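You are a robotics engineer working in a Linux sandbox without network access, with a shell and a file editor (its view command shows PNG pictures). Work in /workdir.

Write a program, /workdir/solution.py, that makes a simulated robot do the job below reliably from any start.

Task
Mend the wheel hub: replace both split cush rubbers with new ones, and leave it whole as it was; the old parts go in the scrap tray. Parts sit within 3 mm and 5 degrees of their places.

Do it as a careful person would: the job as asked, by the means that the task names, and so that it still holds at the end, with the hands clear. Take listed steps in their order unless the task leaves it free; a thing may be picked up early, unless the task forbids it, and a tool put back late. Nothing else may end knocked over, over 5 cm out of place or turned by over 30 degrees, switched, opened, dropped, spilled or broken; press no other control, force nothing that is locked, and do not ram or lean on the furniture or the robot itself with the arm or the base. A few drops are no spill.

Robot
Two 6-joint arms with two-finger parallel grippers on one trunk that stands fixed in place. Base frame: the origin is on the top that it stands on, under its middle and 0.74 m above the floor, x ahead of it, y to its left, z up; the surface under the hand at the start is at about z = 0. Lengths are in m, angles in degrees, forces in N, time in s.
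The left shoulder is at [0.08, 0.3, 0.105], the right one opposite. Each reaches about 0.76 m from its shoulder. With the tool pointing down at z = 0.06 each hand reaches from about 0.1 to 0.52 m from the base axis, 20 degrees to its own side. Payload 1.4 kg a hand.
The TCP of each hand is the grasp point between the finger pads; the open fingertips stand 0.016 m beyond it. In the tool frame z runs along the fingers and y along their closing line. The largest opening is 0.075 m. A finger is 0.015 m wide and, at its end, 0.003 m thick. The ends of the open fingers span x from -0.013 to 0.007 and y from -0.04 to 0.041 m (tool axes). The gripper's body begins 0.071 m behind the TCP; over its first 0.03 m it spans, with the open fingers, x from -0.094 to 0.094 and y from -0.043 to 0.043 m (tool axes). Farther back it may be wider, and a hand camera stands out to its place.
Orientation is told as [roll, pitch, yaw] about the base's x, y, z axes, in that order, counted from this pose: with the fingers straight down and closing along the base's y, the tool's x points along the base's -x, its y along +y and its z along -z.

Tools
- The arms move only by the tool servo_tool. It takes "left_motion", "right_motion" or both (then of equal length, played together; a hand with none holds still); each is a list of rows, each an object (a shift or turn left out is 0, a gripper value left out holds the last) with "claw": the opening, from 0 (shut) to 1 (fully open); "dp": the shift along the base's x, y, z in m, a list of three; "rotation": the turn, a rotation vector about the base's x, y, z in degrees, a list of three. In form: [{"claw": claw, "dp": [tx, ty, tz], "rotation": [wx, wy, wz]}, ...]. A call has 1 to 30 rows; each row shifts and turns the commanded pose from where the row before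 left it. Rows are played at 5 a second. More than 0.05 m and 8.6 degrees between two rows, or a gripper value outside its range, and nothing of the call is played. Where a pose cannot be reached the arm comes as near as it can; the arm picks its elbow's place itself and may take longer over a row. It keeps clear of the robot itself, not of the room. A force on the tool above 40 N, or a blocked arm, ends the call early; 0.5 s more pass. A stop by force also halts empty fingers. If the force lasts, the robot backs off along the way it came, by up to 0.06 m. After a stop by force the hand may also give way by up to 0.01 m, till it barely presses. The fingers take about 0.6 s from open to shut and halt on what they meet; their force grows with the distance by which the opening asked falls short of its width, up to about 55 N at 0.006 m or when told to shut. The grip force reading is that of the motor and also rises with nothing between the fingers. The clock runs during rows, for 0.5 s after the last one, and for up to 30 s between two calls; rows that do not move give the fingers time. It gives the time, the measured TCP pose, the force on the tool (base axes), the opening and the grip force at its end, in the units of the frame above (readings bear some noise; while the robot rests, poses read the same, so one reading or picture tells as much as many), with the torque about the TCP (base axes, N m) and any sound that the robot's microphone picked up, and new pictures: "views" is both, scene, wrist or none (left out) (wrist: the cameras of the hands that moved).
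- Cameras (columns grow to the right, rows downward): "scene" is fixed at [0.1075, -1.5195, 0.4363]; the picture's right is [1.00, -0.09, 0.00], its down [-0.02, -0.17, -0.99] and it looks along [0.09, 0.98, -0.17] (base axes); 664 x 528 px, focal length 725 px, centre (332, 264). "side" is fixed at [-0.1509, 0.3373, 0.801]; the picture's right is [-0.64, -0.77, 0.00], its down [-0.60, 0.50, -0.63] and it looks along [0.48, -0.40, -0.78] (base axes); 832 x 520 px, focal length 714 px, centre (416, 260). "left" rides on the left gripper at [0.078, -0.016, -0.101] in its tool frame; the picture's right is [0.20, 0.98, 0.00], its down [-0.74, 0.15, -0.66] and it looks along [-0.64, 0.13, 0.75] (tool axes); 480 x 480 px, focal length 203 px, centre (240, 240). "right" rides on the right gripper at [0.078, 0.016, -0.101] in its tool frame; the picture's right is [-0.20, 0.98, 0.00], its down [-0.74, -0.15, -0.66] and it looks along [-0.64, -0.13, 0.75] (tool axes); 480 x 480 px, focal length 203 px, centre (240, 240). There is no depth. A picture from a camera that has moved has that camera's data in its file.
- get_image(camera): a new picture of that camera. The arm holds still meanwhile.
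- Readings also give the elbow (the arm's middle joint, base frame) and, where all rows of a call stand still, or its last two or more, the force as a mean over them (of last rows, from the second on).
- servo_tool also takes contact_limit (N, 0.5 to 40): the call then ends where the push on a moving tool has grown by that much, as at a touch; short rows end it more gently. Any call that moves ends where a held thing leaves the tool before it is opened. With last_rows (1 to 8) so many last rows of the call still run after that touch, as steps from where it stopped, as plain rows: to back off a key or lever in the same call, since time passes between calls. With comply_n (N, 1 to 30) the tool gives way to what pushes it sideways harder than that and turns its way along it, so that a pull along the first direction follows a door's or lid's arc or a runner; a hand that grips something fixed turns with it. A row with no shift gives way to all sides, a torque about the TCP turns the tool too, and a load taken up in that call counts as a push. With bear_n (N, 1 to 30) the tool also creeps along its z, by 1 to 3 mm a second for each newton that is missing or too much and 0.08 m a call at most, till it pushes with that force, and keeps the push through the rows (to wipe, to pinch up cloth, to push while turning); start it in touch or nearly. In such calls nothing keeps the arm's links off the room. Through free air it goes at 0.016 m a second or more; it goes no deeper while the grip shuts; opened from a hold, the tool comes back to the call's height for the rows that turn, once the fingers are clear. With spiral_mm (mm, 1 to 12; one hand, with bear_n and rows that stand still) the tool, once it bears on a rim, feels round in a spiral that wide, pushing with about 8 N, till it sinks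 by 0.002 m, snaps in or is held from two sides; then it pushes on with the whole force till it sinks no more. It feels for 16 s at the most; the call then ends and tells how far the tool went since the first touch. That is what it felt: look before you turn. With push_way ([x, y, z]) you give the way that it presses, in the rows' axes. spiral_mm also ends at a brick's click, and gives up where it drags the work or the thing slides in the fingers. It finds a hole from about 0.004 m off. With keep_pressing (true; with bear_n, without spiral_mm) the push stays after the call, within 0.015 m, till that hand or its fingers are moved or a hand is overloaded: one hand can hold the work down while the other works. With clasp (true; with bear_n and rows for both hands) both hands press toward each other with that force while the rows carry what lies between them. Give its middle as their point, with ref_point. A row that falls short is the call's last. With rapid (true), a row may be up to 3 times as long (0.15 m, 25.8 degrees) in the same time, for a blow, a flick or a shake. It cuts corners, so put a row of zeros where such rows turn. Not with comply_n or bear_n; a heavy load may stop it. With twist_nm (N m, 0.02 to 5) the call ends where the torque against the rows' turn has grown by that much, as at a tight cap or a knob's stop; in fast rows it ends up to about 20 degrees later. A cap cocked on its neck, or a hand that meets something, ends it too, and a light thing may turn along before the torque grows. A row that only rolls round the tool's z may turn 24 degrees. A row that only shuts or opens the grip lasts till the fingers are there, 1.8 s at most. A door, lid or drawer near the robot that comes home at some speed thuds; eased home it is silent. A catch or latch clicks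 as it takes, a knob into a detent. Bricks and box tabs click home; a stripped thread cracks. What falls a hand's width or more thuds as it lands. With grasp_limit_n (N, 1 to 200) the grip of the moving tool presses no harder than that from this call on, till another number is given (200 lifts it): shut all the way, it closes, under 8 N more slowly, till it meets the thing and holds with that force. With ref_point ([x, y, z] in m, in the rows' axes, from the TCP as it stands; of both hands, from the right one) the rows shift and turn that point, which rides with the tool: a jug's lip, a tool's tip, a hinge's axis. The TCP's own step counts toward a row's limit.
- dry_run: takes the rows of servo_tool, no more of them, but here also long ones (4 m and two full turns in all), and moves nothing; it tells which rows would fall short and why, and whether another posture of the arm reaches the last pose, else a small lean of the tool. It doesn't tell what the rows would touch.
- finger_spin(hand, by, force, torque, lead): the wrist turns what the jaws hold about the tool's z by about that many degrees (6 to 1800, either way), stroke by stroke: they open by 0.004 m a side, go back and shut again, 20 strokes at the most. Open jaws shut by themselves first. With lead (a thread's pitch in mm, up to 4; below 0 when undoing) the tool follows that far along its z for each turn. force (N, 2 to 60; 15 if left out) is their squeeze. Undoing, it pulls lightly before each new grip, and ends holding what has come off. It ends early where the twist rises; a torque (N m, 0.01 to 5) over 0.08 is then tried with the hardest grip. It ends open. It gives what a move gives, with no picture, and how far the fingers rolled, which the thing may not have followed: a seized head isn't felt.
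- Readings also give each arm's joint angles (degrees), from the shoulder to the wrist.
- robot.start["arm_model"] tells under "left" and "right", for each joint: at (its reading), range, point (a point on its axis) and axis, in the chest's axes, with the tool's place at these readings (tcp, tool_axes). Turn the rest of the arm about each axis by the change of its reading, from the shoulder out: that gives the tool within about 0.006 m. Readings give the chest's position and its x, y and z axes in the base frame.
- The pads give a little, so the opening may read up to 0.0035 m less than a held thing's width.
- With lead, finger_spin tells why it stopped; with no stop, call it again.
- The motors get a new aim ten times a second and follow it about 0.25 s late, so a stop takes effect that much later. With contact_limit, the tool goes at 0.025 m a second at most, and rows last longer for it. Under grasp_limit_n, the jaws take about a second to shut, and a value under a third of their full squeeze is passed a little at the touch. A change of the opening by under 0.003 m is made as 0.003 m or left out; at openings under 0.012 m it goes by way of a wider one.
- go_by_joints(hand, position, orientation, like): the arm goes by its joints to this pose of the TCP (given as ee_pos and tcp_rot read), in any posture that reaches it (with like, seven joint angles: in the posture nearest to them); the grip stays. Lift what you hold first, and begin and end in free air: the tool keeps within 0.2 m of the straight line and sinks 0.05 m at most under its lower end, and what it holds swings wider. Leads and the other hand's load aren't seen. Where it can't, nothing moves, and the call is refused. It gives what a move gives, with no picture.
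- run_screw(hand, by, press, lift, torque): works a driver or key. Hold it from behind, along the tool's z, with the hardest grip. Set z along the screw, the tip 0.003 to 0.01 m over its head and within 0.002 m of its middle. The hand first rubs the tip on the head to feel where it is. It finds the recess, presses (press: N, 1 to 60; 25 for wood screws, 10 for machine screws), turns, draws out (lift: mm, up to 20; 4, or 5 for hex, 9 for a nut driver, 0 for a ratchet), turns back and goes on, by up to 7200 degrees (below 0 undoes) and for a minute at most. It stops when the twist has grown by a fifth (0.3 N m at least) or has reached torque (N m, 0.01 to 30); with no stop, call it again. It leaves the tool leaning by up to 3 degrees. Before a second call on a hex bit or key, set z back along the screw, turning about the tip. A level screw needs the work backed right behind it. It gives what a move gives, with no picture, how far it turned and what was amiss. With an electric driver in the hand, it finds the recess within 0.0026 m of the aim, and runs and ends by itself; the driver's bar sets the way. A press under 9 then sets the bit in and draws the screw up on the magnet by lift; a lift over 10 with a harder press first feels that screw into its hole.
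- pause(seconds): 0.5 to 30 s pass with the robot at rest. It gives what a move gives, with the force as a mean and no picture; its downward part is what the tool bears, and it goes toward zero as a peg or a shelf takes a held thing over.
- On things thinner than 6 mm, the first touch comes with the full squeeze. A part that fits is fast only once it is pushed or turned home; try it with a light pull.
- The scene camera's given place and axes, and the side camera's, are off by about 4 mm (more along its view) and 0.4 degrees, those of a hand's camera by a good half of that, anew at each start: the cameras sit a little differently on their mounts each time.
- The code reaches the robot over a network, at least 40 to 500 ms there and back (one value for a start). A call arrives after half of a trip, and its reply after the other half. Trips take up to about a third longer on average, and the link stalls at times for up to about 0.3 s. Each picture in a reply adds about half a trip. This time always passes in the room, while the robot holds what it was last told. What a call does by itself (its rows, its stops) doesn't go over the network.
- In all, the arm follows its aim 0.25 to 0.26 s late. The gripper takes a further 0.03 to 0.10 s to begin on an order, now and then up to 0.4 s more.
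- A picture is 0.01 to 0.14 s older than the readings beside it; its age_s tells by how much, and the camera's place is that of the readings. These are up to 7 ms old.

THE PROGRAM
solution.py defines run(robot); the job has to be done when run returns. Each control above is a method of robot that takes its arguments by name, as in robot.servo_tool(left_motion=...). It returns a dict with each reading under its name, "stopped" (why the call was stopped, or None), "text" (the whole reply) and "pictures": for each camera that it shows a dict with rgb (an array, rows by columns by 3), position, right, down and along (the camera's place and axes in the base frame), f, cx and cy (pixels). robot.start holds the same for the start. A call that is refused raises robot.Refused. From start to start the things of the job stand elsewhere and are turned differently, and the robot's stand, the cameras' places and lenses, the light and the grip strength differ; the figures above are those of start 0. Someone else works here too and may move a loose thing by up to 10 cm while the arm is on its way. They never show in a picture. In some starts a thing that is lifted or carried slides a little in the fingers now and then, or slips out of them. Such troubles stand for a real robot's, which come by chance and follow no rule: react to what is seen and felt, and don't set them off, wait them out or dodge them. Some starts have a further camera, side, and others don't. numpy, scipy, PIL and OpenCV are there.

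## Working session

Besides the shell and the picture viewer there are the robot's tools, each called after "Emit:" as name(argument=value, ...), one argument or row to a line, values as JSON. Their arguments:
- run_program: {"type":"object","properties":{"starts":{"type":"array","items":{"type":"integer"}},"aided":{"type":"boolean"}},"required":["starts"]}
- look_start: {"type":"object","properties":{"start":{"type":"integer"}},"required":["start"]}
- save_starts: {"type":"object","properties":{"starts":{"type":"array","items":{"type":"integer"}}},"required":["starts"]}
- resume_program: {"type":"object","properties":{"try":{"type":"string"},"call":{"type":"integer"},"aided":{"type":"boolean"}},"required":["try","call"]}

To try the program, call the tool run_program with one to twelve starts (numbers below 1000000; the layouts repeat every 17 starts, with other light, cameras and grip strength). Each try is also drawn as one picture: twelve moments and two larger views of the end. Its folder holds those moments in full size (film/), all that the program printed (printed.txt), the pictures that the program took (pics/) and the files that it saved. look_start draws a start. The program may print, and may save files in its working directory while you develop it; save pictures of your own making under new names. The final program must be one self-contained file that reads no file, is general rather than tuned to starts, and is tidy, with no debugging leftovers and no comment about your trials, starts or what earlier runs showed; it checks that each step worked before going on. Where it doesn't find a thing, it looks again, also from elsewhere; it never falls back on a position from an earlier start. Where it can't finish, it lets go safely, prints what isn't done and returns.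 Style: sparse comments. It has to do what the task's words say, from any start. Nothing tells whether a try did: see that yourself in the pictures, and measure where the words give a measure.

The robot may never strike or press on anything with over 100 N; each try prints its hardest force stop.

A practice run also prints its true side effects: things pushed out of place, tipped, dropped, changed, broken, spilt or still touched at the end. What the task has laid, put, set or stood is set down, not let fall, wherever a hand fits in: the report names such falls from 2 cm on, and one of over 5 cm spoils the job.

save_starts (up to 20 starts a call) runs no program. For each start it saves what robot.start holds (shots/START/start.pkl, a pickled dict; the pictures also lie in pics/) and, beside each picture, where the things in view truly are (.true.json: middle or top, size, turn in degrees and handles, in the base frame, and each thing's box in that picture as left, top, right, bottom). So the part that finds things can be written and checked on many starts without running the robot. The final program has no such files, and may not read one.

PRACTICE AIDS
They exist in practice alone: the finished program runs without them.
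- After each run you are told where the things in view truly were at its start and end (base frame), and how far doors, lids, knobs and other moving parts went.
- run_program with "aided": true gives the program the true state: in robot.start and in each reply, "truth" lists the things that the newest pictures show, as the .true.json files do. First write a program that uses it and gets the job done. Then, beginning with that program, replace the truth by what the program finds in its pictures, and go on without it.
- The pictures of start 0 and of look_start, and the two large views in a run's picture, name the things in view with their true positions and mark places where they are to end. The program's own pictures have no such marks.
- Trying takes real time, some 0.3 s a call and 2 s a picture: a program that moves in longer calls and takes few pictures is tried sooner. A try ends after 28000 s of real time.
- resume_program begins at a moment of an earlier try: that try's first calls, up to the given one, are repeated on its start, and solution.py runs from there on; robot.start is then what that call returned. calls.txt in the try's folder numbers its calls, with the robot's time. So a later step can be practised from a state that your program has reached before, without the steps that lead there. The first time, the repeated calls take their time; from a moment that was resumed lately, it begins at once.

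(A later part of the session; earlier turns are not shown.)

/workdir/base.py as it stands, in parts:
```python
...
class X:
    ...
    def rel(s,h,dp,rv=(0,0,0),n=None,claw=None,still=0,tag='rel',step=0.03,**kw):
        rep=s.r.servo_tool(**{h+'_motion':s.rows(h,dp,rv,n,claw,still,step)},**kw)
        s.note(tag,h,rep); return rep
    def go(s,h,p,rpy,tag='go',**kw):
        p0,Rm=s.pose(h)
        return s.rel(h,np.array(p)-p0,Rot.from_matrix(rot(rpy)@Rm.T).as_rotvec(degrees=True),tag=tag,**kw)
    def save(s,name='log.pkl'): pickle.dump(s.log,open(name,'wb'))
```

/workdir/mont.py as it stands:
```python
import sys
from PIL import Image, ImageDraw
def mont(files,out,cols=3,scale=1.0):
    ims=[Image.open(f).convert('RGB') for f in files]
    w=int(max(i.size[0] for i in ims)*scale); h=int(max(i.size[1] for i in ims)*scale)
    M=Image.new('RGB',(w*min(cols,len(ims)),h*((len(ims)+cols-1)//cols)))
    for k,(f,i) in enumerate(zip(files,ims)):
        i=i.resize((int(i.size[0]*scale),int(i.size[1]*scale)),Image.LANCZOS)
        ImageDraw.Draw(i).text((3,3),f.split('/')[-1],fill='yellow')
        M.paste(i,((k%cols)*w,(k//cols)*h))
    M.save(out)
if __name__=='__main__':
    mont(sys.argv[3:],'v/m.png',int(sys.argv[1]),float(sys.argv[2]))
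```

View /workdir/v/m.png

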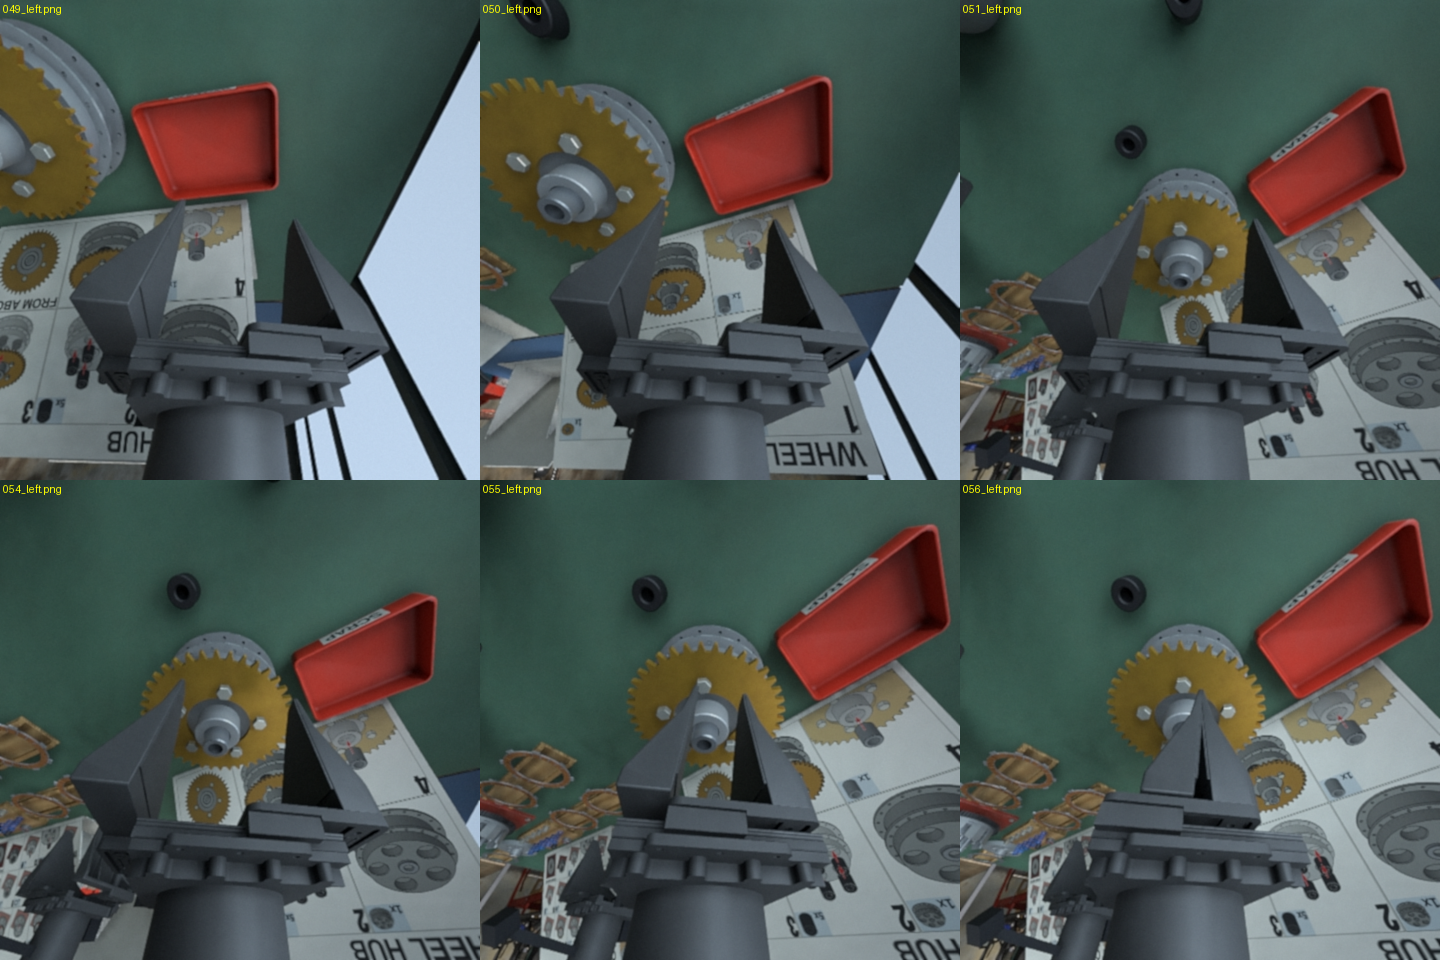

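```bash
cd /workdir; cat > util.py <<'E'
import numpy as np, cv2, json, pickle
from PIL import Image
def load(path):
    d=json.load(open(path+'.json')); d={k:np.array(v) if isinstance(v,list) else v for k,v in d.items()}
    d['rgb']=np.array(Image.open(path+'.png').convert('RGB')); return d
def proj(p,P):
    Rm=np.array([p['right'],p['down'],p['along']]); q=(np.asarray(P)-p['position'])@Rm.T
    return np.stack([p['cx']+p['f']*q[...,0]/q[...,2],p['cy']+p['f']*q[...,1]/q[...,2]],-1)
def circ(c,r,z,n=100):
    a=np.linspace(0,2*np.pi,n); return np.stack([c[0]+r*np.cos(a),c[1]+r*np.sin(a),z+0*a],1)
def show(p,curves,box=None,k=4,gain=1.0):
    im=np.clip(p['rgb']*gain,0,255).astype(np.uint8); x0,y0,x1,y1=box or (0,0,im.shape[1],im.shape[0])
    im=cv2.resize(im[y0:y1,x0:x1],None,fx=k,fy=k,interpolation=cv2.INTER_CUBIC)
    for c in curves:
        uv=(proj(p,c)-[x0,y0])*k-0.5
        for u in uv: cv2.circle(im,(int(round(u[0])),int(round(u[1]))),0,(255,0,255),-1)
    return im
def rect(p,c,z,half=0.1,res=0.00025):
    g=np.arange(-half,half,res); Y,Xx=np.meshgrid(-g,-g)
    uv=proj(p,np.stack([c[0]+Xx,c[1]+Y,z+0*Y],-1)).astype(np.float32)-0.5
    return cv2.remap(p['rgb'],uv[...,0],uv[...,1],cv2.INTER_CUBIC)
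def sv(im,name='v/a.png'): Image.fromarray(im).save(name)
E
python3 - <<'E'
from util import *
c=(0.31,0)
cur=[circ(c,0.0845,0.09),circ(c,0.024,0.108),circ(c,0.013,0.126),circ(c,0.076,0.003),circ((0.188,0.02),0.015,0.028,30)]
a=show(load('runs/002_start0/pics/050_left'),cur,(0,0,240,280),3)
b=show(load('runs/002_start0/pics/054_left'),cur,(100,60,340,340),3)
d=show(load('shots/0/pics/000_side'),cur,(310,190,478,400),4)
sv(np.hstack([a,b,d]))
E
```

```text
(no output)
```

View /workdir/v/a.png

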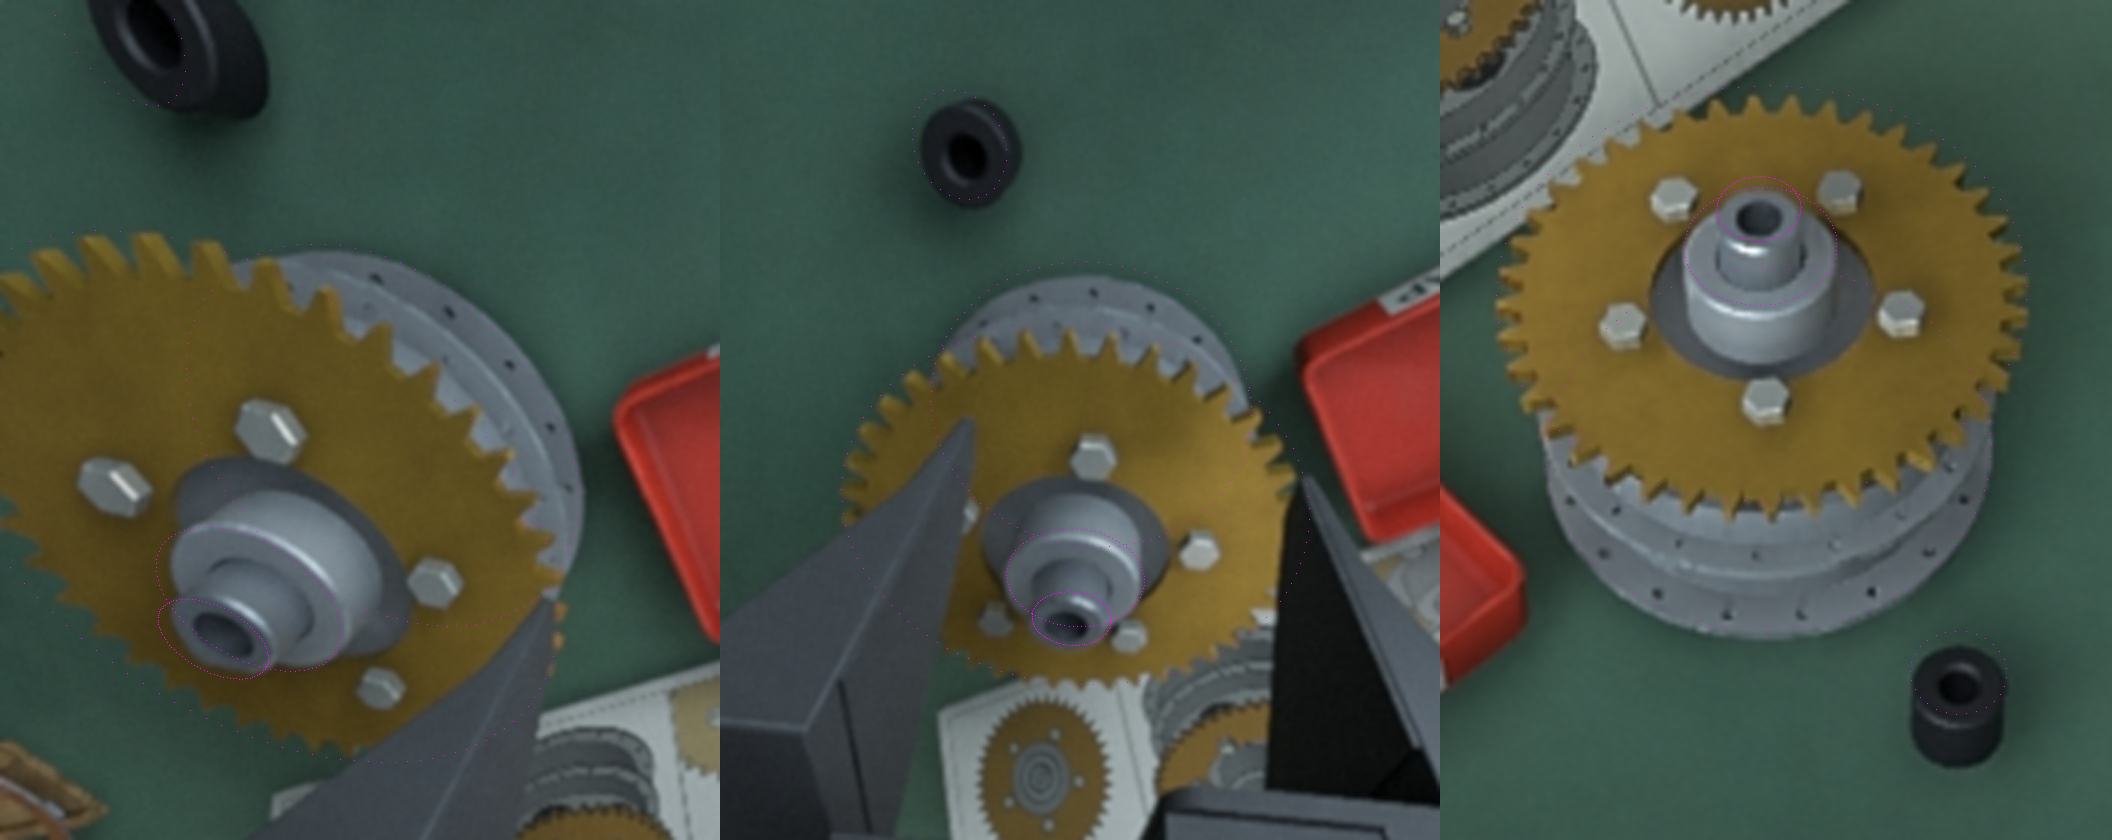

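```bash
cd /workdir; cat base.py > solution.py; cat >> solution.py <<'E'
def tr(x):
    for t in x.last.get('truth',[]):
        if any(k in t['name'] for k in ('cush','carrier','spacer','wheel hub')) and 'leaflet' not in t['name']: print('     ',t['name'],t['centre'],t['yaw'],t['tilt'])
def run(robot):
    x=X(robot); h='left'; g='right'
    x.go(g,[0.27,-0.22,0.14],[0,-10,20])
    x.go(g,[0.23,-0.15,0.10],[0,-40,45],views='wrist')
    x.go(h,[0.33,0.15,0.155],[0,0,-30])
    x.go(h,[0.31,0.0,0.155],[0,0,-50],claw=0.88)
    x.go(h,[0.31,0.0,0.125],[0,0,-50],views='wrist')
    x.go(h,[0.31,0.0,0.112],[0,0,-50],views='wrist')
    x.rel(h,[0,0,0],claw=0,still=3,views='wrist',tag='shut')
    r=robot.get_image(camera='right'); print(r.keys())
    for i in range(6):
        x.rel(h,[0,0,0.007],still=2,tag='lift')
        if i%2: r=robot.get_image(camera='right'); x.last.update(truth=r['truth']); tr(x)
    x.rel(h,[0,0,0],views='both'); tr(x)
    x.go(h,[0.26,0.07,0.15],[0,0,-50],views='wrist')
    r=robot.get_image(camera='right')
    x.go(h,[0.25,0.2,0.15],[0,0,-30],views='wrist')
    r=robot.get_image(camera='right')
    x.go(g,[0.27,-0.05,0.15],[0,-10,50],views='wrist')
    x.go(g,[0.31,0.0,0.13],[0,0,50],views='wrist')
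    x.go(g,[0.34,0.03,0.15],[0,0,50],views='wrist')
    x.rel(g,[0,0,0],views='both'); tr(x)
    x.save()
E
```

```text
(no output)
```

Emit:
run_program(
  starts=[0],
  aided=true,
)

```text
start 0: the program ran to its end; ended at 25 s after 26 calls; force stops 0; side effects: scrap tray was pushed out of place; wheel hub was pushed out of place; sprocket carrier is still touched; picture: runs/003_start0/film.png
truly, at the start (base frame, m): cush rubber middle [0.188, 0.02, 0.014], turned -129.0 degrees; cush rubber middle [0.141, 0.137, 0.014], turned -176.0 degrees; cush rubber middle [0.324, -0.044, 0.062], turned -90.0 degrees; sprocket carrier middle [0.31, 0.0, 0.082], turned -90.0 degrees; axle spacer middle [0.31, 0.0, 0.112], turned -90.0 degrees; split cush rubber middle [0.273, -0.027, 0.062], turned -90.0 degrees; scrap tray top [0.353, 0.178, 0.004], turned -86.0 degrees; cork friction plate middle [0.415, -0.4, 0.016], turned -12.0 degrees; scrap tray middle [0.353, 0.178, 0.015], turned -86.0 degrees; cork friction plate middle [0.255, -0.4, 0.016], turned -64.0 degrees; ribbed board middle [0.415, -0.48, 0.007], turned -90.0 degrees; ribbed board middle [0.255, -0.48, 0.007], turned -90.0 degrees; cork friction plate middle [0.415, -0.56, 0.016], turned -38.0 degrees; wheel hub leaflet middle [0.542, 0.013, 0.133], turned -86.0 degrees; cork friction plate middle [0.255, -0.56, 0.016], turned -90.0 degrees; wheel hub middle [0.31, 0.0, 0.033], turned -90.0 degrees
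truly, at the end (base frame, m): cush rubber middle [0.314, 0.173, 0.062], turned -91.0 degrees; cush rubber middle [0.188, 0.02, 0.014], turned -129.0 degrees; cush rubber middle [0.23, 0.204, 0.066], turned -91.0 degrees; cush rubber middle [0.141, 0.137, 0.014], turned -176.0 degrees; cush rubber middle [0.281, 0.13, 0.062], turned -91.0 degrees; sprocket carrier middle [0.251, 0.203, 0.128], turned -76.0 degrees; axle spacer middle [0.241, 0.209, 0.156], turned -76.0 degrees; split cush rubber middle [0.284, 0.218, 0.062], turned -91.0 degrees; split cush rubber middle [0.23, 0.148, 0.062], turned -91.0 degrees; wheel hub middle [0.268, 0.174, 0.033], turned -91.0 degrees; scrap tray middle [0.379, 0.281, 0.015], turned -125.0 degrees; wheel hub leaflet middle [0.542, 0.013, 0.133], turned -86.0 degrees; cork friction plate middle [0.255, -0.4, 0.016], turned -64.0 degrees; cork friction plate middle [0.415, -0.4, 0.016], turned -12.0 degrees
 hub [0.31, 0.0, 0.033] -90.0 0
lift left t 15.1 [0.3082, 0.001, 0.1218] [-0.3, -0.4, -49.6] F [2.1, -2.6, -7.3] T [0.0, 0.01, 0.04] w 0.0468 54.9 None 
lift left t 15.9 [0.3078, 0.0006, 0.1228] [-0.3, -0.6, -49.6] F [5.1, -6.7, -5.9] T [-0.05, 0.08, 0.08] w 0.0468 54.6 None 
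      cush rubber [0.356, 0.0, 0.062] -90.0 0
      cush rubber [0.188, 0.02, 0.014] -129.0 0
      cush rubber [0.273, 0.027, 0.062] -90.0 0
      cush rubber [0.141, 0.137, 0.014] -176.0 0
      cush rubber [0.324, -0.044, 0.062] -90.0 0
      sprocket carrier [0.31, 0.0, 0.092] -90.0 1
      axle spacer [0.31, 0.001, 0.122] -90.0 1
      split cush rubber [0.273, -0.027, 0.062] -90.0 0
      wheel hub [0.31, 0.0, 0.033] -90.0 0
rel left t 16.8 [0.3078, 0.0008, 0.1233] [-0.3, -0.6, -49.6] F [2.0, -2.3, -5.5] T [0.03, 0.04, 0.07] w 0.0468 54.9 None 
      cush rubber [0.356, 0.0, 0.062] -90.0 0
      cush rubber [0.188, 0.02, 0.014] -129.0 0
      cush rubber [0.273, 0.027, 0.062] -90.0 0
      cush rubber [0.141, 0.137, 0.014] -176.0 0
      cush rubber [0.324, -0.044, 0.062] -90.0 0
      sprocket carrier [0.31, 0.0, 0.092] -90.0 1
      axle spacer [0.31, 0.001, 0.122] -90.0 1
      split cush rubber [0.273, -0.027, 0.062] -90.0 0
      wheel hub [0.31, 0.0, 0.033] -90.0 0
go left t 18.1 [0.2723, 0.0595, 0.146] [0.3, -3.6, -50.4] F [6.0, -8.4, -15.7] T [-0.15, -0.23, -0.01] w 0.0462 52.9 None 
go left t 19.8 [0.2554, 0.2007, 0.1519] [-0.7, -0.7, -30.6] F [5.4, -4.4, -15.6] T [-0.03, -0.12, 0.04] w 0.0462 53.0 None 
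go right t 21.6 [0.2716, -0.0503, 0.1496] [-0.2, -10.4, 50.3] F [-2.9, -3.8, -2.4] T [0.0, -0.02, 0.06] w 0.075 0.1 None 
go right t 22.8 [0.3046, -0.0063, 0.1331] [-0.1, -1.2, 50.0] F [-2.8, -4.8, -1.7] T [0.01, -0.01, 0.01] w 0.075 0.2 None 
go right t 23.6 [0.3053, -0.0053, 0.1326] [-0.1, -1.2, 50.0] F [-0.2, -2.9, -1.0] T [0.03, -0.02, 0.0] w 0.075 0.0 None 
rel right t 24.4 [0.3053, -0.0053, 0.1326] [-0.1, -1.2, 50.0] F [-2.0, -3.1, -1.2] T [0.01, -0.02, 0.02] w 0.075 0.1 None 
      cush rubber [0.314, 0.173, 0.062] -91.0 0
      cush rubber [0.188, 0.02, 0.014] -129.0 0
      cush rubber [0.23, 0.204, 0.066] -91.0 15
      cush rubber [0.141, 0.137, 0.014] -176.0 0
      cush rubber [0.281, 0.13, 0.062] -91.0 0
      sprocket carrier [0.251, 0.203, 0.128] -76.0 22
      axle spacer [0.241, 0.209, 0.156] -76.0 22
      split cush rubber [0.284, 0.218, 0.062] -91.0 0
      split cush rubber [0.23, 0.148, 0.062] -91.0 1
      wheel hub [0.268, 0.174, 0.033] -91.0 0
```

```bash
cd /workdir; grep -v '^     ' runs/003_start0/printed.txt | cut -c1-200 | head -16; ls runs/003_start0/pics | grep png | tr '\n' ' '; python3 mont.py 4 1.0 $(ls runs/003_start0/pics/*_{left,right}.png | sort | tail -n +3 | head -12)
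```

```text
go right t 1.9 [0.2683, -0.2201, 0.1404] [0.2, -9.9, 20.3] F [3.1, 0.8, 2.0] T [0.05, 0.06, -0.02] w 0.075 0.1 None 
go right t 3.7 [0.2311, -0.1498, 0.0999] [0.2, -40.0, 44.5] F [1.7, 0.0, 1.0] T [0.0, 0.03, 0.06] w 0.075 0.1 None 
go left t 5.5 [0.3312, 0.1506, 0.1553] [-0.2, -0.3, -30.0] F [-3.6, 2.0, -2.4] T [-0.01, -0.03, -0.04] w 0.075 0.0 None 
go left t 6.7 [0.3206, 0.0834, 0.153] [0.0, -0.1, -39.1] F [-4.3, 4.4, -3.1] T [-0.01, -0.02, -0.03] w 0.066 0.0 None 
go left t 7.9 [0.3095, 0.0091, 0.128] [0.2, -0.6, -48.5] F [-3.5, 4.1, -2.3] T [-0.04, -0.01, -0.03] w 0.066 0.0 None 
go left t 8.8 [0.3106, 0.001, 0.1125] [0.1, 0.0, -49.8] F [2.1, -3.5, 1.6] T [0.03, 0.03, 0.07] w 0.066 0.0 None 
shut left t 10.4 [0.3091, -0.0004, 0.1121] [-0.3, 0.4, -49.5] F [-3.0, 3.9, -0.7] T [-0.05, -0.1, 0.05] w 0.0468 54.9 None 
dict_keys(['stopped', 'text', 'taken', 'truth', 'pictures'])
lift left t 11.7 [0.3086, -0.0009, 0.115] [-0.2, 0.7, -49.6] F [0.9, -0.9, -5.5] T [0.0, 0.07, 0.04] w 0.0468 55.1 None 
lift left t 12.5 [0.3086, -0.0006, 0.1154] [-0.2, 0.7, -49.6] F [-1.3, 1.6, -6.9] T [0.02, 0.04, 0.05] w 0.0468 54.8 None 
lift left t 13.4 [0.3087, -0.0001, 0.1172] [-0.2, 0.2, -49.6] F [-3.9, 4.5, -10.3] T [-0.01, 0.02, 0.05] w 0.0468 55.1 None 
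lift left t 14.2 [0.3085, 0.0003, 0.119] [-0.2, 0.0, -49.6] F [-0.2, -0.8, -8.8] T [0.01, 0.08, 0.06] w 0.0468 54.4 None 
lift left t 15.1 [0.3082, 0.001, 0.1218] [-0.3, -0.4, -49.6] F [2.1, -2.6, -7.3] T [0.0, 0.01, 0.04] w 0.0468 54.9 None 
lift left t 15.9 [0.3078, 0.0006, 0.1228] [-0.3, -0.6, -49.6] F [5.1, -6.7, -5.9] T [-0.05, 0.08, 0.08] w 0.0468 54.6 None 
rel left t 16.8 [0.3078, 0.0008, 0.1233] [-0.3, -0.6, -49.6] F [2.0, -2.3, -5.5] T [0.03, 0.04, 0.07] w 0.0468 54.9 None 
go left t 18.1 [0.2723, 0.0595, 0.146] [0.3, -3.6, -50.4] F [6.0, -8.4, -15.7] T [-0.15, -0.23, -0.01] w 0.0462 52.9 None 
000_left.png 000_right.png 000_scene.png 000_side.png 002_right.png 006_left.png 007_left.png 008_left.png 009_right.png 013_right.png 016_right.png 020_right.png 021_left.png 021_scene.png 022_left.png 023_right.png 024_left.png 025_right.png 026_right.png 027_right.png 029_right.png 030_right.png 030_scene.png 
```

View /workdir/v/m.png

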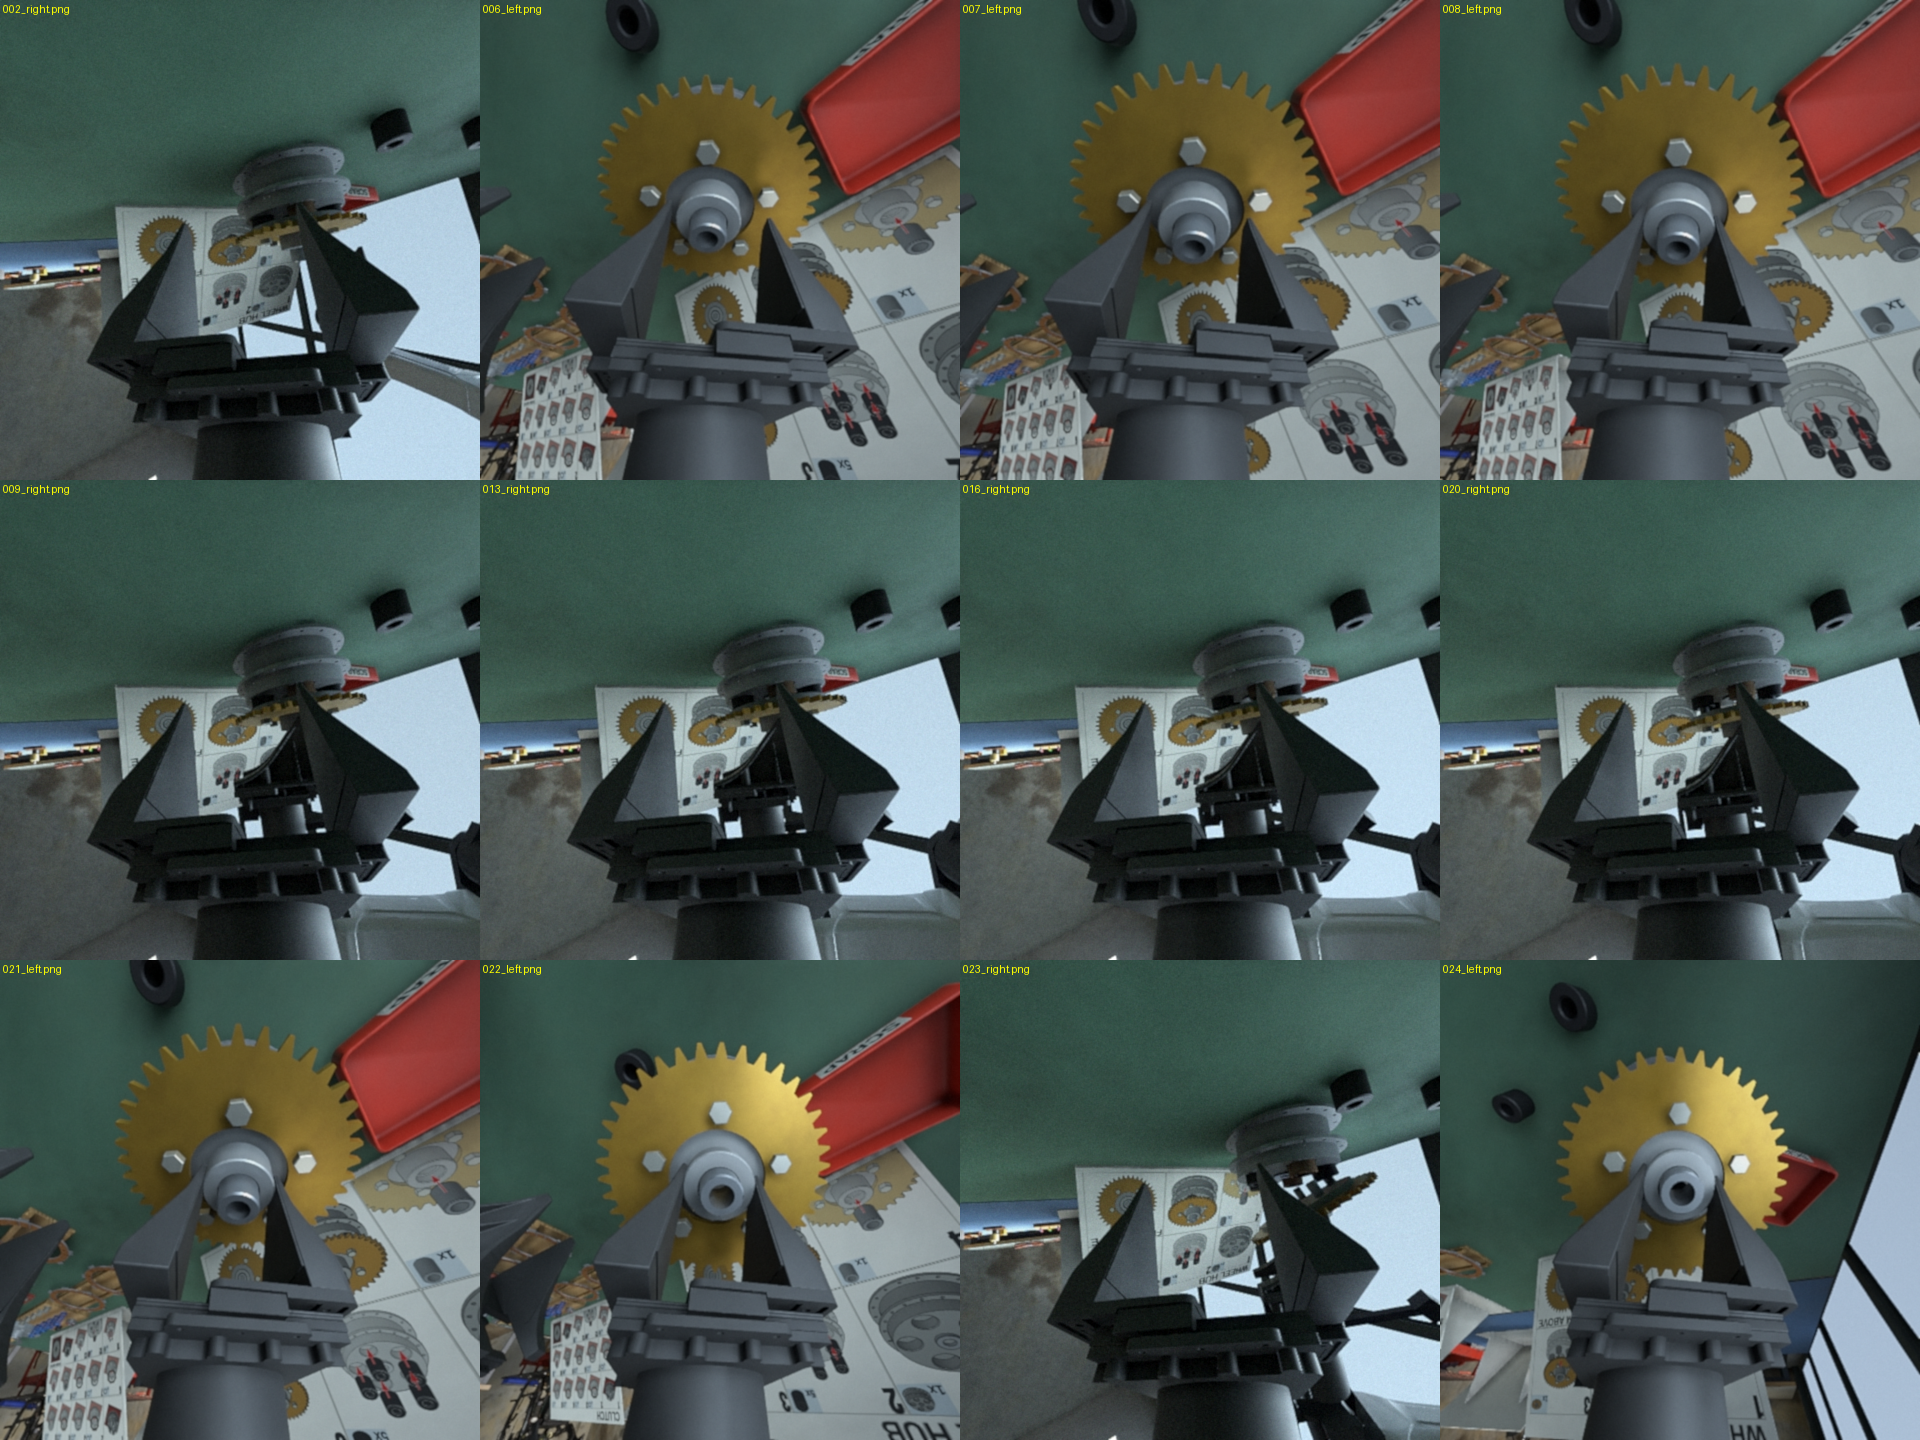

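```bash
cd /workdir; cat >> base.py <<'E'
def tr(x,names=('cush','carrier','spacer','wheel hub')):
    print('      '+'; '.join(f"{t['name'][:7]} {t['centre']} {t['yaw']} {t['tilt']}" for t in x.last.get('truth',[]) if any(k in t['name'] for k in names) and 'leaflet' not in t['name']))
E
cat base.py > solution.py; cat >> solution.py <<'E'
def run(robot):
    x=X(robot); h='right'; g='left'
    x.go(h,[0.33,-0.15,0.15],[0,-10,30])
    x.go(h,[0.31,0.0,0.155],[0,-10,50],claw=0.85)
    x.go(h,[0.31,0.0,0.125],[0,-10,50],views='wrist')
    x.go(h,[0.31,0.0,0.109],[0,-10,50],views='wrist')
    x.rel(h,[0,0,0],claw=0,still=3,views='wrist',tag='shut')
    x.rel(h,[0,0,0.05],n=6,still=2,tag='lift',views='wrist'); tr(x,['carrier'])
    x.go(h,[0.29,-0.2,0.155],[0,-10,25],views='wrist'); tr(x,['carrier'])
    x.rel(h,[0,0,-0.03],tag='-z30')
    x.rel(h,[0,0,0],tag='zero'); x.rel(h,[0,0,0],tag='zero')
    for i in range(3): x.rel(h,[0,0,-0.001],tag='-z1')
    for i in range(3): x.rel(h,[0,0,0.003],tag='+z3')
    for i in range(3): x.rel(h,[0.002,0,0],tag='+x2')
    for i in range(3): x.rel(h,[0,0.002,0],tag='+y2')
    for i in range(2): x.rel(h,[0,0,0.01],tag='+z10')
    x.rel(h,[0,0,0.01],tag='+z10still',still=10)
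    x.rel(h,[0.01,0,0],tag='+x10still',still=10)
    x.rel(h,[0,0,0],[0,0,2],tag='yaw2')
    x.go(h,[0.29,-0.2,0.075],[0,-10,25],views='wrist'); tr(x,['carrier'])
    r=x.rel(h,[0,0,-0.04],n=8,tag='down',contact_limit=4,views='wrist'); tr(x,['carrier']); print(r['text'][:200])
    x.rel(h,[0,0,0],claw=0.85,still=3,tag='open',views='wrist'); tr(x,['carrier'])
    x.rel(h,[0,0,0.08],tag='up',views='wrist')
    x.go(g,[0.27,0.1,0.15],[0,-10,-40],views='wrist')
    x.go(g,[0.33,-0.02,0.15],[0,-5,-50],views='wrist')
    x.go(g,[0.326,0.044,0.13],[0,0,-18],views='wrist',claw=0.55)
    x.go(g,[0.324,0.044,0.10],[0,0,-18],views='wrist'); tr(x)
    x.rel(g,[0,0,0],views='both')
    robot.get_image(camera='side')
    x.save()
E
```

```text
(no output)
```

Emit:
run_program(
  starts=[0],
  aided=true,
)

```text
start 0: the program ran to its end; ended at 44 s after 37 calls; force stops 0; side effects: none; picture: runs/004_start0/film.png
truly, at the start (base frame, m): cush rubber middle [0.188, 0.02, 0.014], turned -129.0 degrees; cush rubber middle [0.141, 0.137, 0.014], turned -176.0 degrees; cush rubber middle [0.324, -0.044, 0.062], turned -90.0 degrees; sprocket carrier middle [0.31, 0.0, 0.082], turned -90.0 degrees; axle spacer middle [0.31, 0.0, 0.112], turned -90.0 degrees; split cush rubber middle [0.273, -0.027, 0.062], turned -90.0 degrees; scrap tray top [0.353, 0.178, 0.004], turned -86.0 degrees; cork friction plate middle [0.415, -0.4, 0.016], turned -12.0 degrees; scrap tray middle [0.353, 0.178, 0.015], turned -86.0 degrees; cork friction plate middle [0.255, -0.4, 0.016], turned -64.0 degrees; ribbed board middle [0.415, -0.48, 0.007], turned -90.0 degrees; ribbed board middle [0.255, -0.48, 0.007], turned -90.0 degrees; cork friction plate middle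 [0.415, -0.56, 0.016], turned -38.0 degrees; wheel hub leaflet middle [0.542, 0.013, 0.133], turned -86.0 degrees; cork friction plate middle [0.255, -0.56, 0.016], turned -90.0 degrees; wheel hub middle [0.31, 0.0, 0.033], turned -90.0 degrees
truly, at the end (base frame, m): cush rubber middle [0.356, 0.0, 0.062], turned -90.0 degrees; cush rubber middle [0.188, 0.02, 0.014], turned -129.0 degrees; cush rubber middle [0.273, 0.027, 0.062], turned -90.0 degrees; cush rubber middle [0.141, 0.137, 0.014], turned -176.0 degrees; cush rubber middle [0.324, -0.044, 0.062], turned -90.0 degrees; sprocket carrier middle [0.287, -0.198, 0.026], turned -114.0 degrees; axle spacer middle [0.287, -0.198, 0.056], turned -113.0 degrees; split cush rubber middle [0.324, 0.044, 0.062], turned -90.0 degrees; split cush rubber middle [0.273, -0.027, 0.062], turned -90.0 degrees; scrap tray top [0.353, 0.178, 0.004], turned -86.0 degrees; wheel hub middle [0.31, 0.0, 0.033], turned -90.0 degrees; scrap tray middle [0.353, 0.178, 0.015], turned -86.0 degrees; wheel hub leaflet middle [0.542, 0.013, 0.133], turned -86.0 degrees; cork friction plate middle [0.255, -0.4, 0.016], turned -64.0 degrees; cork friction plate middle [0.415, -0.4, 0.016], turned -12.0 degrees; ribbed board middle [0.255, -0.48, 0.007], turned -90.0 degrees
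1] w 0.0462 53.8 None 
+z10 right t 24.7 [0.2944, -0.1924, 0.1515] [0.4, -10.0, 25.3] F [-2.2, -1.5, -9.2] T [0.05, 0.02, 0.05] w 0.0462 53.5 None 
+z10still right t 27.5 [0.294, -0.1926, 0.1613] [0.4, -10.0, 25.4] F [-1.5, -0.6, -8.0] T [0.01, 0.03, -0.01] w 0.0462 53.0 None 
+x10still right t 30.3 [0.3046, -0.1938, 0.1611] [0.3, -9.8, 25.1] F [-1.7, -0.6, -8.5] T [0.01, 0.07, -0.02] w 0.0462 53.6 None 
yaw2 right t 31.1 [0.3053, -0.1937, 0.1618] [0.5, -9.9, 27.0] F [-1.7, -0.5, -8.5] T [-0.01, 0.0, -0.02] w 0.0462 53.7 None 
go right t 32.3 [0.2892, -0.2015, 0.0749] [0.0, -9.7, 25.4] F [1.9, 1.1, -4.7] T [0.0, 0.09, 0.0] w 0.0462 53.4 None 
      sprocke [0.287, -0.199, 0.044] -113.0 1
down right t 34.0 [0.2877, -0.1993, 0.0567] [0.1, -10.1, 25.4] F [2.4, -1.4, -0.7] T [0.16, 0.13, 0.0] w 0.0462 53.6 stopped in row 6 (right hand): the force on the tool changed by as much as was asked; the commanded pose now lies on the row's line, as far along as the tool got 
      sprocke [0.287, -0.198, 0.026] -113.0 0
time: 34.0
left_ee_pos: [0.3983, 0.2981, 0.1287]
left_tcp_rot: [-0.2, -0.1, 0.1]
left_force: [-0.2, -0.2, 0.2]
left_wrist_torque: [0.0, -0.01, -0.03]
left_gripper_width: 0.075
left_grasp_force: 0.1
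le
open right t 35.7 [0.2894, -0.1982, 0.0565] [0.1, -10.3, 25.4] F [-1.2, -1.0, -0.3] T [0.01, 0.05, 0.0] w 0.0642 0.1 None 
      sprocke [0.287, -0.198, 0.026] -114.0 0
up right t 36.9 [0.2886, -0.1977, 0.1353] [0.0, -10.5, 25.5] F [-0.9, -0.8, -3.2] T [0.05, -0.04, 0.02] w 0.0642 0.0 None 
go left t 39.1 [0.2697, 0.1, 0.1513] [-0.3, -10.0, -40.0] F [1.8, -1.5, 0.4] T [-0.04, 0.01, -0.05] w 0.075 0.1 None 
go left t 40.8 [0.3222, -0.0035, 0.1479] [0.3, -6.1, -48.4] F [-2.6, 3.5, -1.9] T [-0.01, -0.04, 0.03] w 0.075 0.1 None 
go left t 42.4 [0.3272, 0.0421, 0.1285] [0.3, 0.4, -18.6] F [3.3, -2.5, 1.4] T [0.0, 0.01, -0.03] w 0.041 0.0 None 
go left t 43.2 [0.3231, 0.045, 0.0999] [-0.1, 0.0, -17.8] F [3.7, -2.7, 1.5] T [0.01, 0.02, -0.03] w 0.041 0.0 None 
      cush ru [0.356, 0.0, 0.062] -90.0 0; cush ru [0.188, 0.02, 0.014] -129.0 0; cush ru [0.273, 0.027, 0.062] -90.0 0; cush ru [0.141, 0.137, 0.014] -176.0 0; cush ru [0.324, -0.044, 0.062] -90.0 0; sprocke [0.287, -0.198, 0.026] -114.0 0; axle sp [0.287, -0.198, 0.056] -113.0 0; split c [0.324, 0.044, 0.062] -90.0 0; split c [0.273, -0.027, 0.062] -90.0 0; wheel h [0.31, 0.0, 0.033] -90.0 0
rel left t 44.1 [0.3229, 0.0452, 0.1] [0.0, 0.0, -17.8] F [2.3, -2.2, 1.1] T [0.03, 0.02, -0.03] w 0.041 0.1 None
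```

```bash
cd /workdir; cut -c1-125 runs/004_start0/printed.txt | head -26; ls runs/004_start0/pics | grep png | tr '\n' ' '; python3 - <<'E'
from util import *
import glob
fs=sorted(glob.glob('runs/004_start0/pics/*_left.png'))
ims=[show(load(f[:-4]),[],(100,40,380,320),3,1.3) for f in fs[1:5]]
sv(np.vstack([np.hstack(ims[:2]),np.hstack(ims[2:])]))
E
```

```text
go right t 1.9 [0.3279, -0.15, 0.1501] [0.2, -9.9, 30.2] F [3.0, 1.4, 1.2] T [0.06, 0.0, 0.02] w 0.075 0.1 None 
go right t 3.7 [0.3123, 0.0001, 0.1547] [-0.2, -10.1, 49.8] F [-3.3, -4.0, -2.3] T [0.05, -0.03, 0.0] w 0.064 0.1 None 
go right t 4.5 [0.3104, -0.0006, 0.1242] [-0.2, -9.8, 49.8] F [1.3, 2.1, 1.9] T [-0.05, 0.05, -0.03] w 0.064 0.2 None 
go right t 5.3 [0.3087, -0.0009, 0.1142] [0.5, -10.4, 50.1] F [2.9, 1.6, 14.2] T [0.19, 0.29, 0.0] w 0.064 0.0 None 
shut right t 7.0 [0.3119, -0.0038, 0.113] [-0.4, -10.3, 50.1] F [1.6, -5.1, 6.4] T [0.33, 0.32, 0.01] w 0.0464 54.8 None 
lift right t 9.2 [0.3098, -0.0006, 0.1563] [0.0, -9.7, 49.9] F [-2.0, -3.3, -8.8] T [-0.02, 0.0, 0.01] w 0.0462 53.2 None 
      sprocke [0.306, 0.003, 0.123] -89.0 2
go right t 11.2 [0.289, -0.199, 0.1552] [0.3, -9.9, 25.1] F [4.1, 2.4, -4.0] T [-0.04, 0.01, -0.04] w 0.0462 54.5 None 
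      sprocke [0.287, -0.197, 0.125] -114.0 1
-z30 right t 12.1 [0.2884, -0.2014, 0.1266] [0.5, -9.9, 25.1] F [3.6, 0.8, -5.1] T [-0.02, 0.06, 0.04] w 0.0462 53.9 None 
zero right t 12.8 [0.2884, -0.2016, 0.1265] [0.5, -9.9, 25.1] F [1.4, 1.1, -6.1] T [-0.01, 0.03, -0.01] w 0.0462 53.4 None 
zero right t 13.6 [0.2884, -0.2016, 0.1265] [0.5, -9.9, 25.1] F [0.9, 0.9, -6.2] T [-0.03, -0.01, -0.01] w 0.0462 53.6 None 
-z1 right t 14.4 [0.2886, -0.2008, 0.1254] [0.5, -9.9, 25.2] F [0.4, -0.5, -5.6] T [-0.05, 0.03, -0.02] w 0.0462 53.7 None 
-z1 right t 15.2 [0.2877, -0.2003, 0.1247] [0.5, -9.9, 25.2] F [1.6, 0.5, -5.5] T [-0.03, 0.04, 0.02] w 0.0462 53.5 None 
-z1 right t 16.0 [0.2879, -0.2003, 0.1238] [0.5, -9.9, 25.2] F [1.0, 0.6, -6.3] T [-0.02, 0.07, 0.06] w 0.0462 53.9 None 
+z3 right t 16.8 [0.2886, -0.1994, 0.1258] [0.5, -10.0, 25.2] F [-1.8, -2.2, -7.3] T [0.03, 0.01, 0.03] w 0.0462 53.4 None 
+z3 right t 17.5 [0.2877, -0.1989, 0.1292] [0.4, -9.9, 25.4] F [-1.3, -1.0, -7.9] T [-0.01, 0.03, 0.05] w 0.0462 53.3 None 
+z3 right t 18.4 [0.2878, -0.1991, 0.1319] [0.4, -9.9, 25.3] F [-3.7, -2.3, -10.3] T [0.06, -0.01, 0.04] w 0.0462 53.7 None 
+x2 right t 19.2 [0.2895, -0.1996, 0.132] [0.4, -10.0, 25.1] F [-2.0, -0.5, -8.1] T [0.02, 0.0, -0.02] w 0.0462 53.5 None 
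+x2 right t 20.0 [0.2915, -0.1992, 0.1316] [0.4, -9.9, 25.1] F [-2.5, -0.7, -7.1] T [0.01, 0.02, -0.01] w 0.0462 53.6 None 
+x2 right t 20.8 [0.2924, -0.1988, 0.1315] [0.4, -9.8, 25.1] F [-2.8, -0.2, -7.0] T [0.01, 0.05, -0.02] w 0.0462 53.5 None 
+y2 right t 21.6 [0.2931, -0.1973, 0.1324] [0.4, -9.9, 25.3] F [-4.7, -2.9, -8.8] T [0.0, 0.04, 0.01] w 0.0462 53.3 None 
+y2 right t 22.4 [0.2929, -0.1952, 0.1322] [0.4, -9.9, 25.4] F [-0.2, -0.3, -5.7] T [0.03, 0.01, 0.06] w 0.0462 53.4 None 
+y2 right t 23.1 [0.2932, -0.193, 0.1322] [0.4, -9.8, 25.4] F [-1.2, -0.8, -6.8] T [0.03, 0.02, 0.04] w 0.0462 53.6 None 
+z10 right t 23.9 [0.2946, -0.193, 0.1414] [0.4, -10.0, 25.3] F [-2.5, -1.6, -7.8] T [0.04, 0.03, 0.01] w 0.0462 53.8 None 
+z10 right t 24.7 [0.2944, -0.1924, 0.1515] [0.4, -10.0, 25.3] F [-2.2, -1.5, -9.2] T [0.05, 0.02, 0.05] w 0.0462 53.5 None 
000_left.png 000_right.png 000_scene.png 000_side.png 003_right.png 004_right.png 006_right.png 007_right.png 008_right.png 033_right.png 034_right.png 036_right.png 037_right.png 038_left.png 040_left.png 041_left.png 042_left.png 043_left.png 043_scene.png 044_side.png 
```

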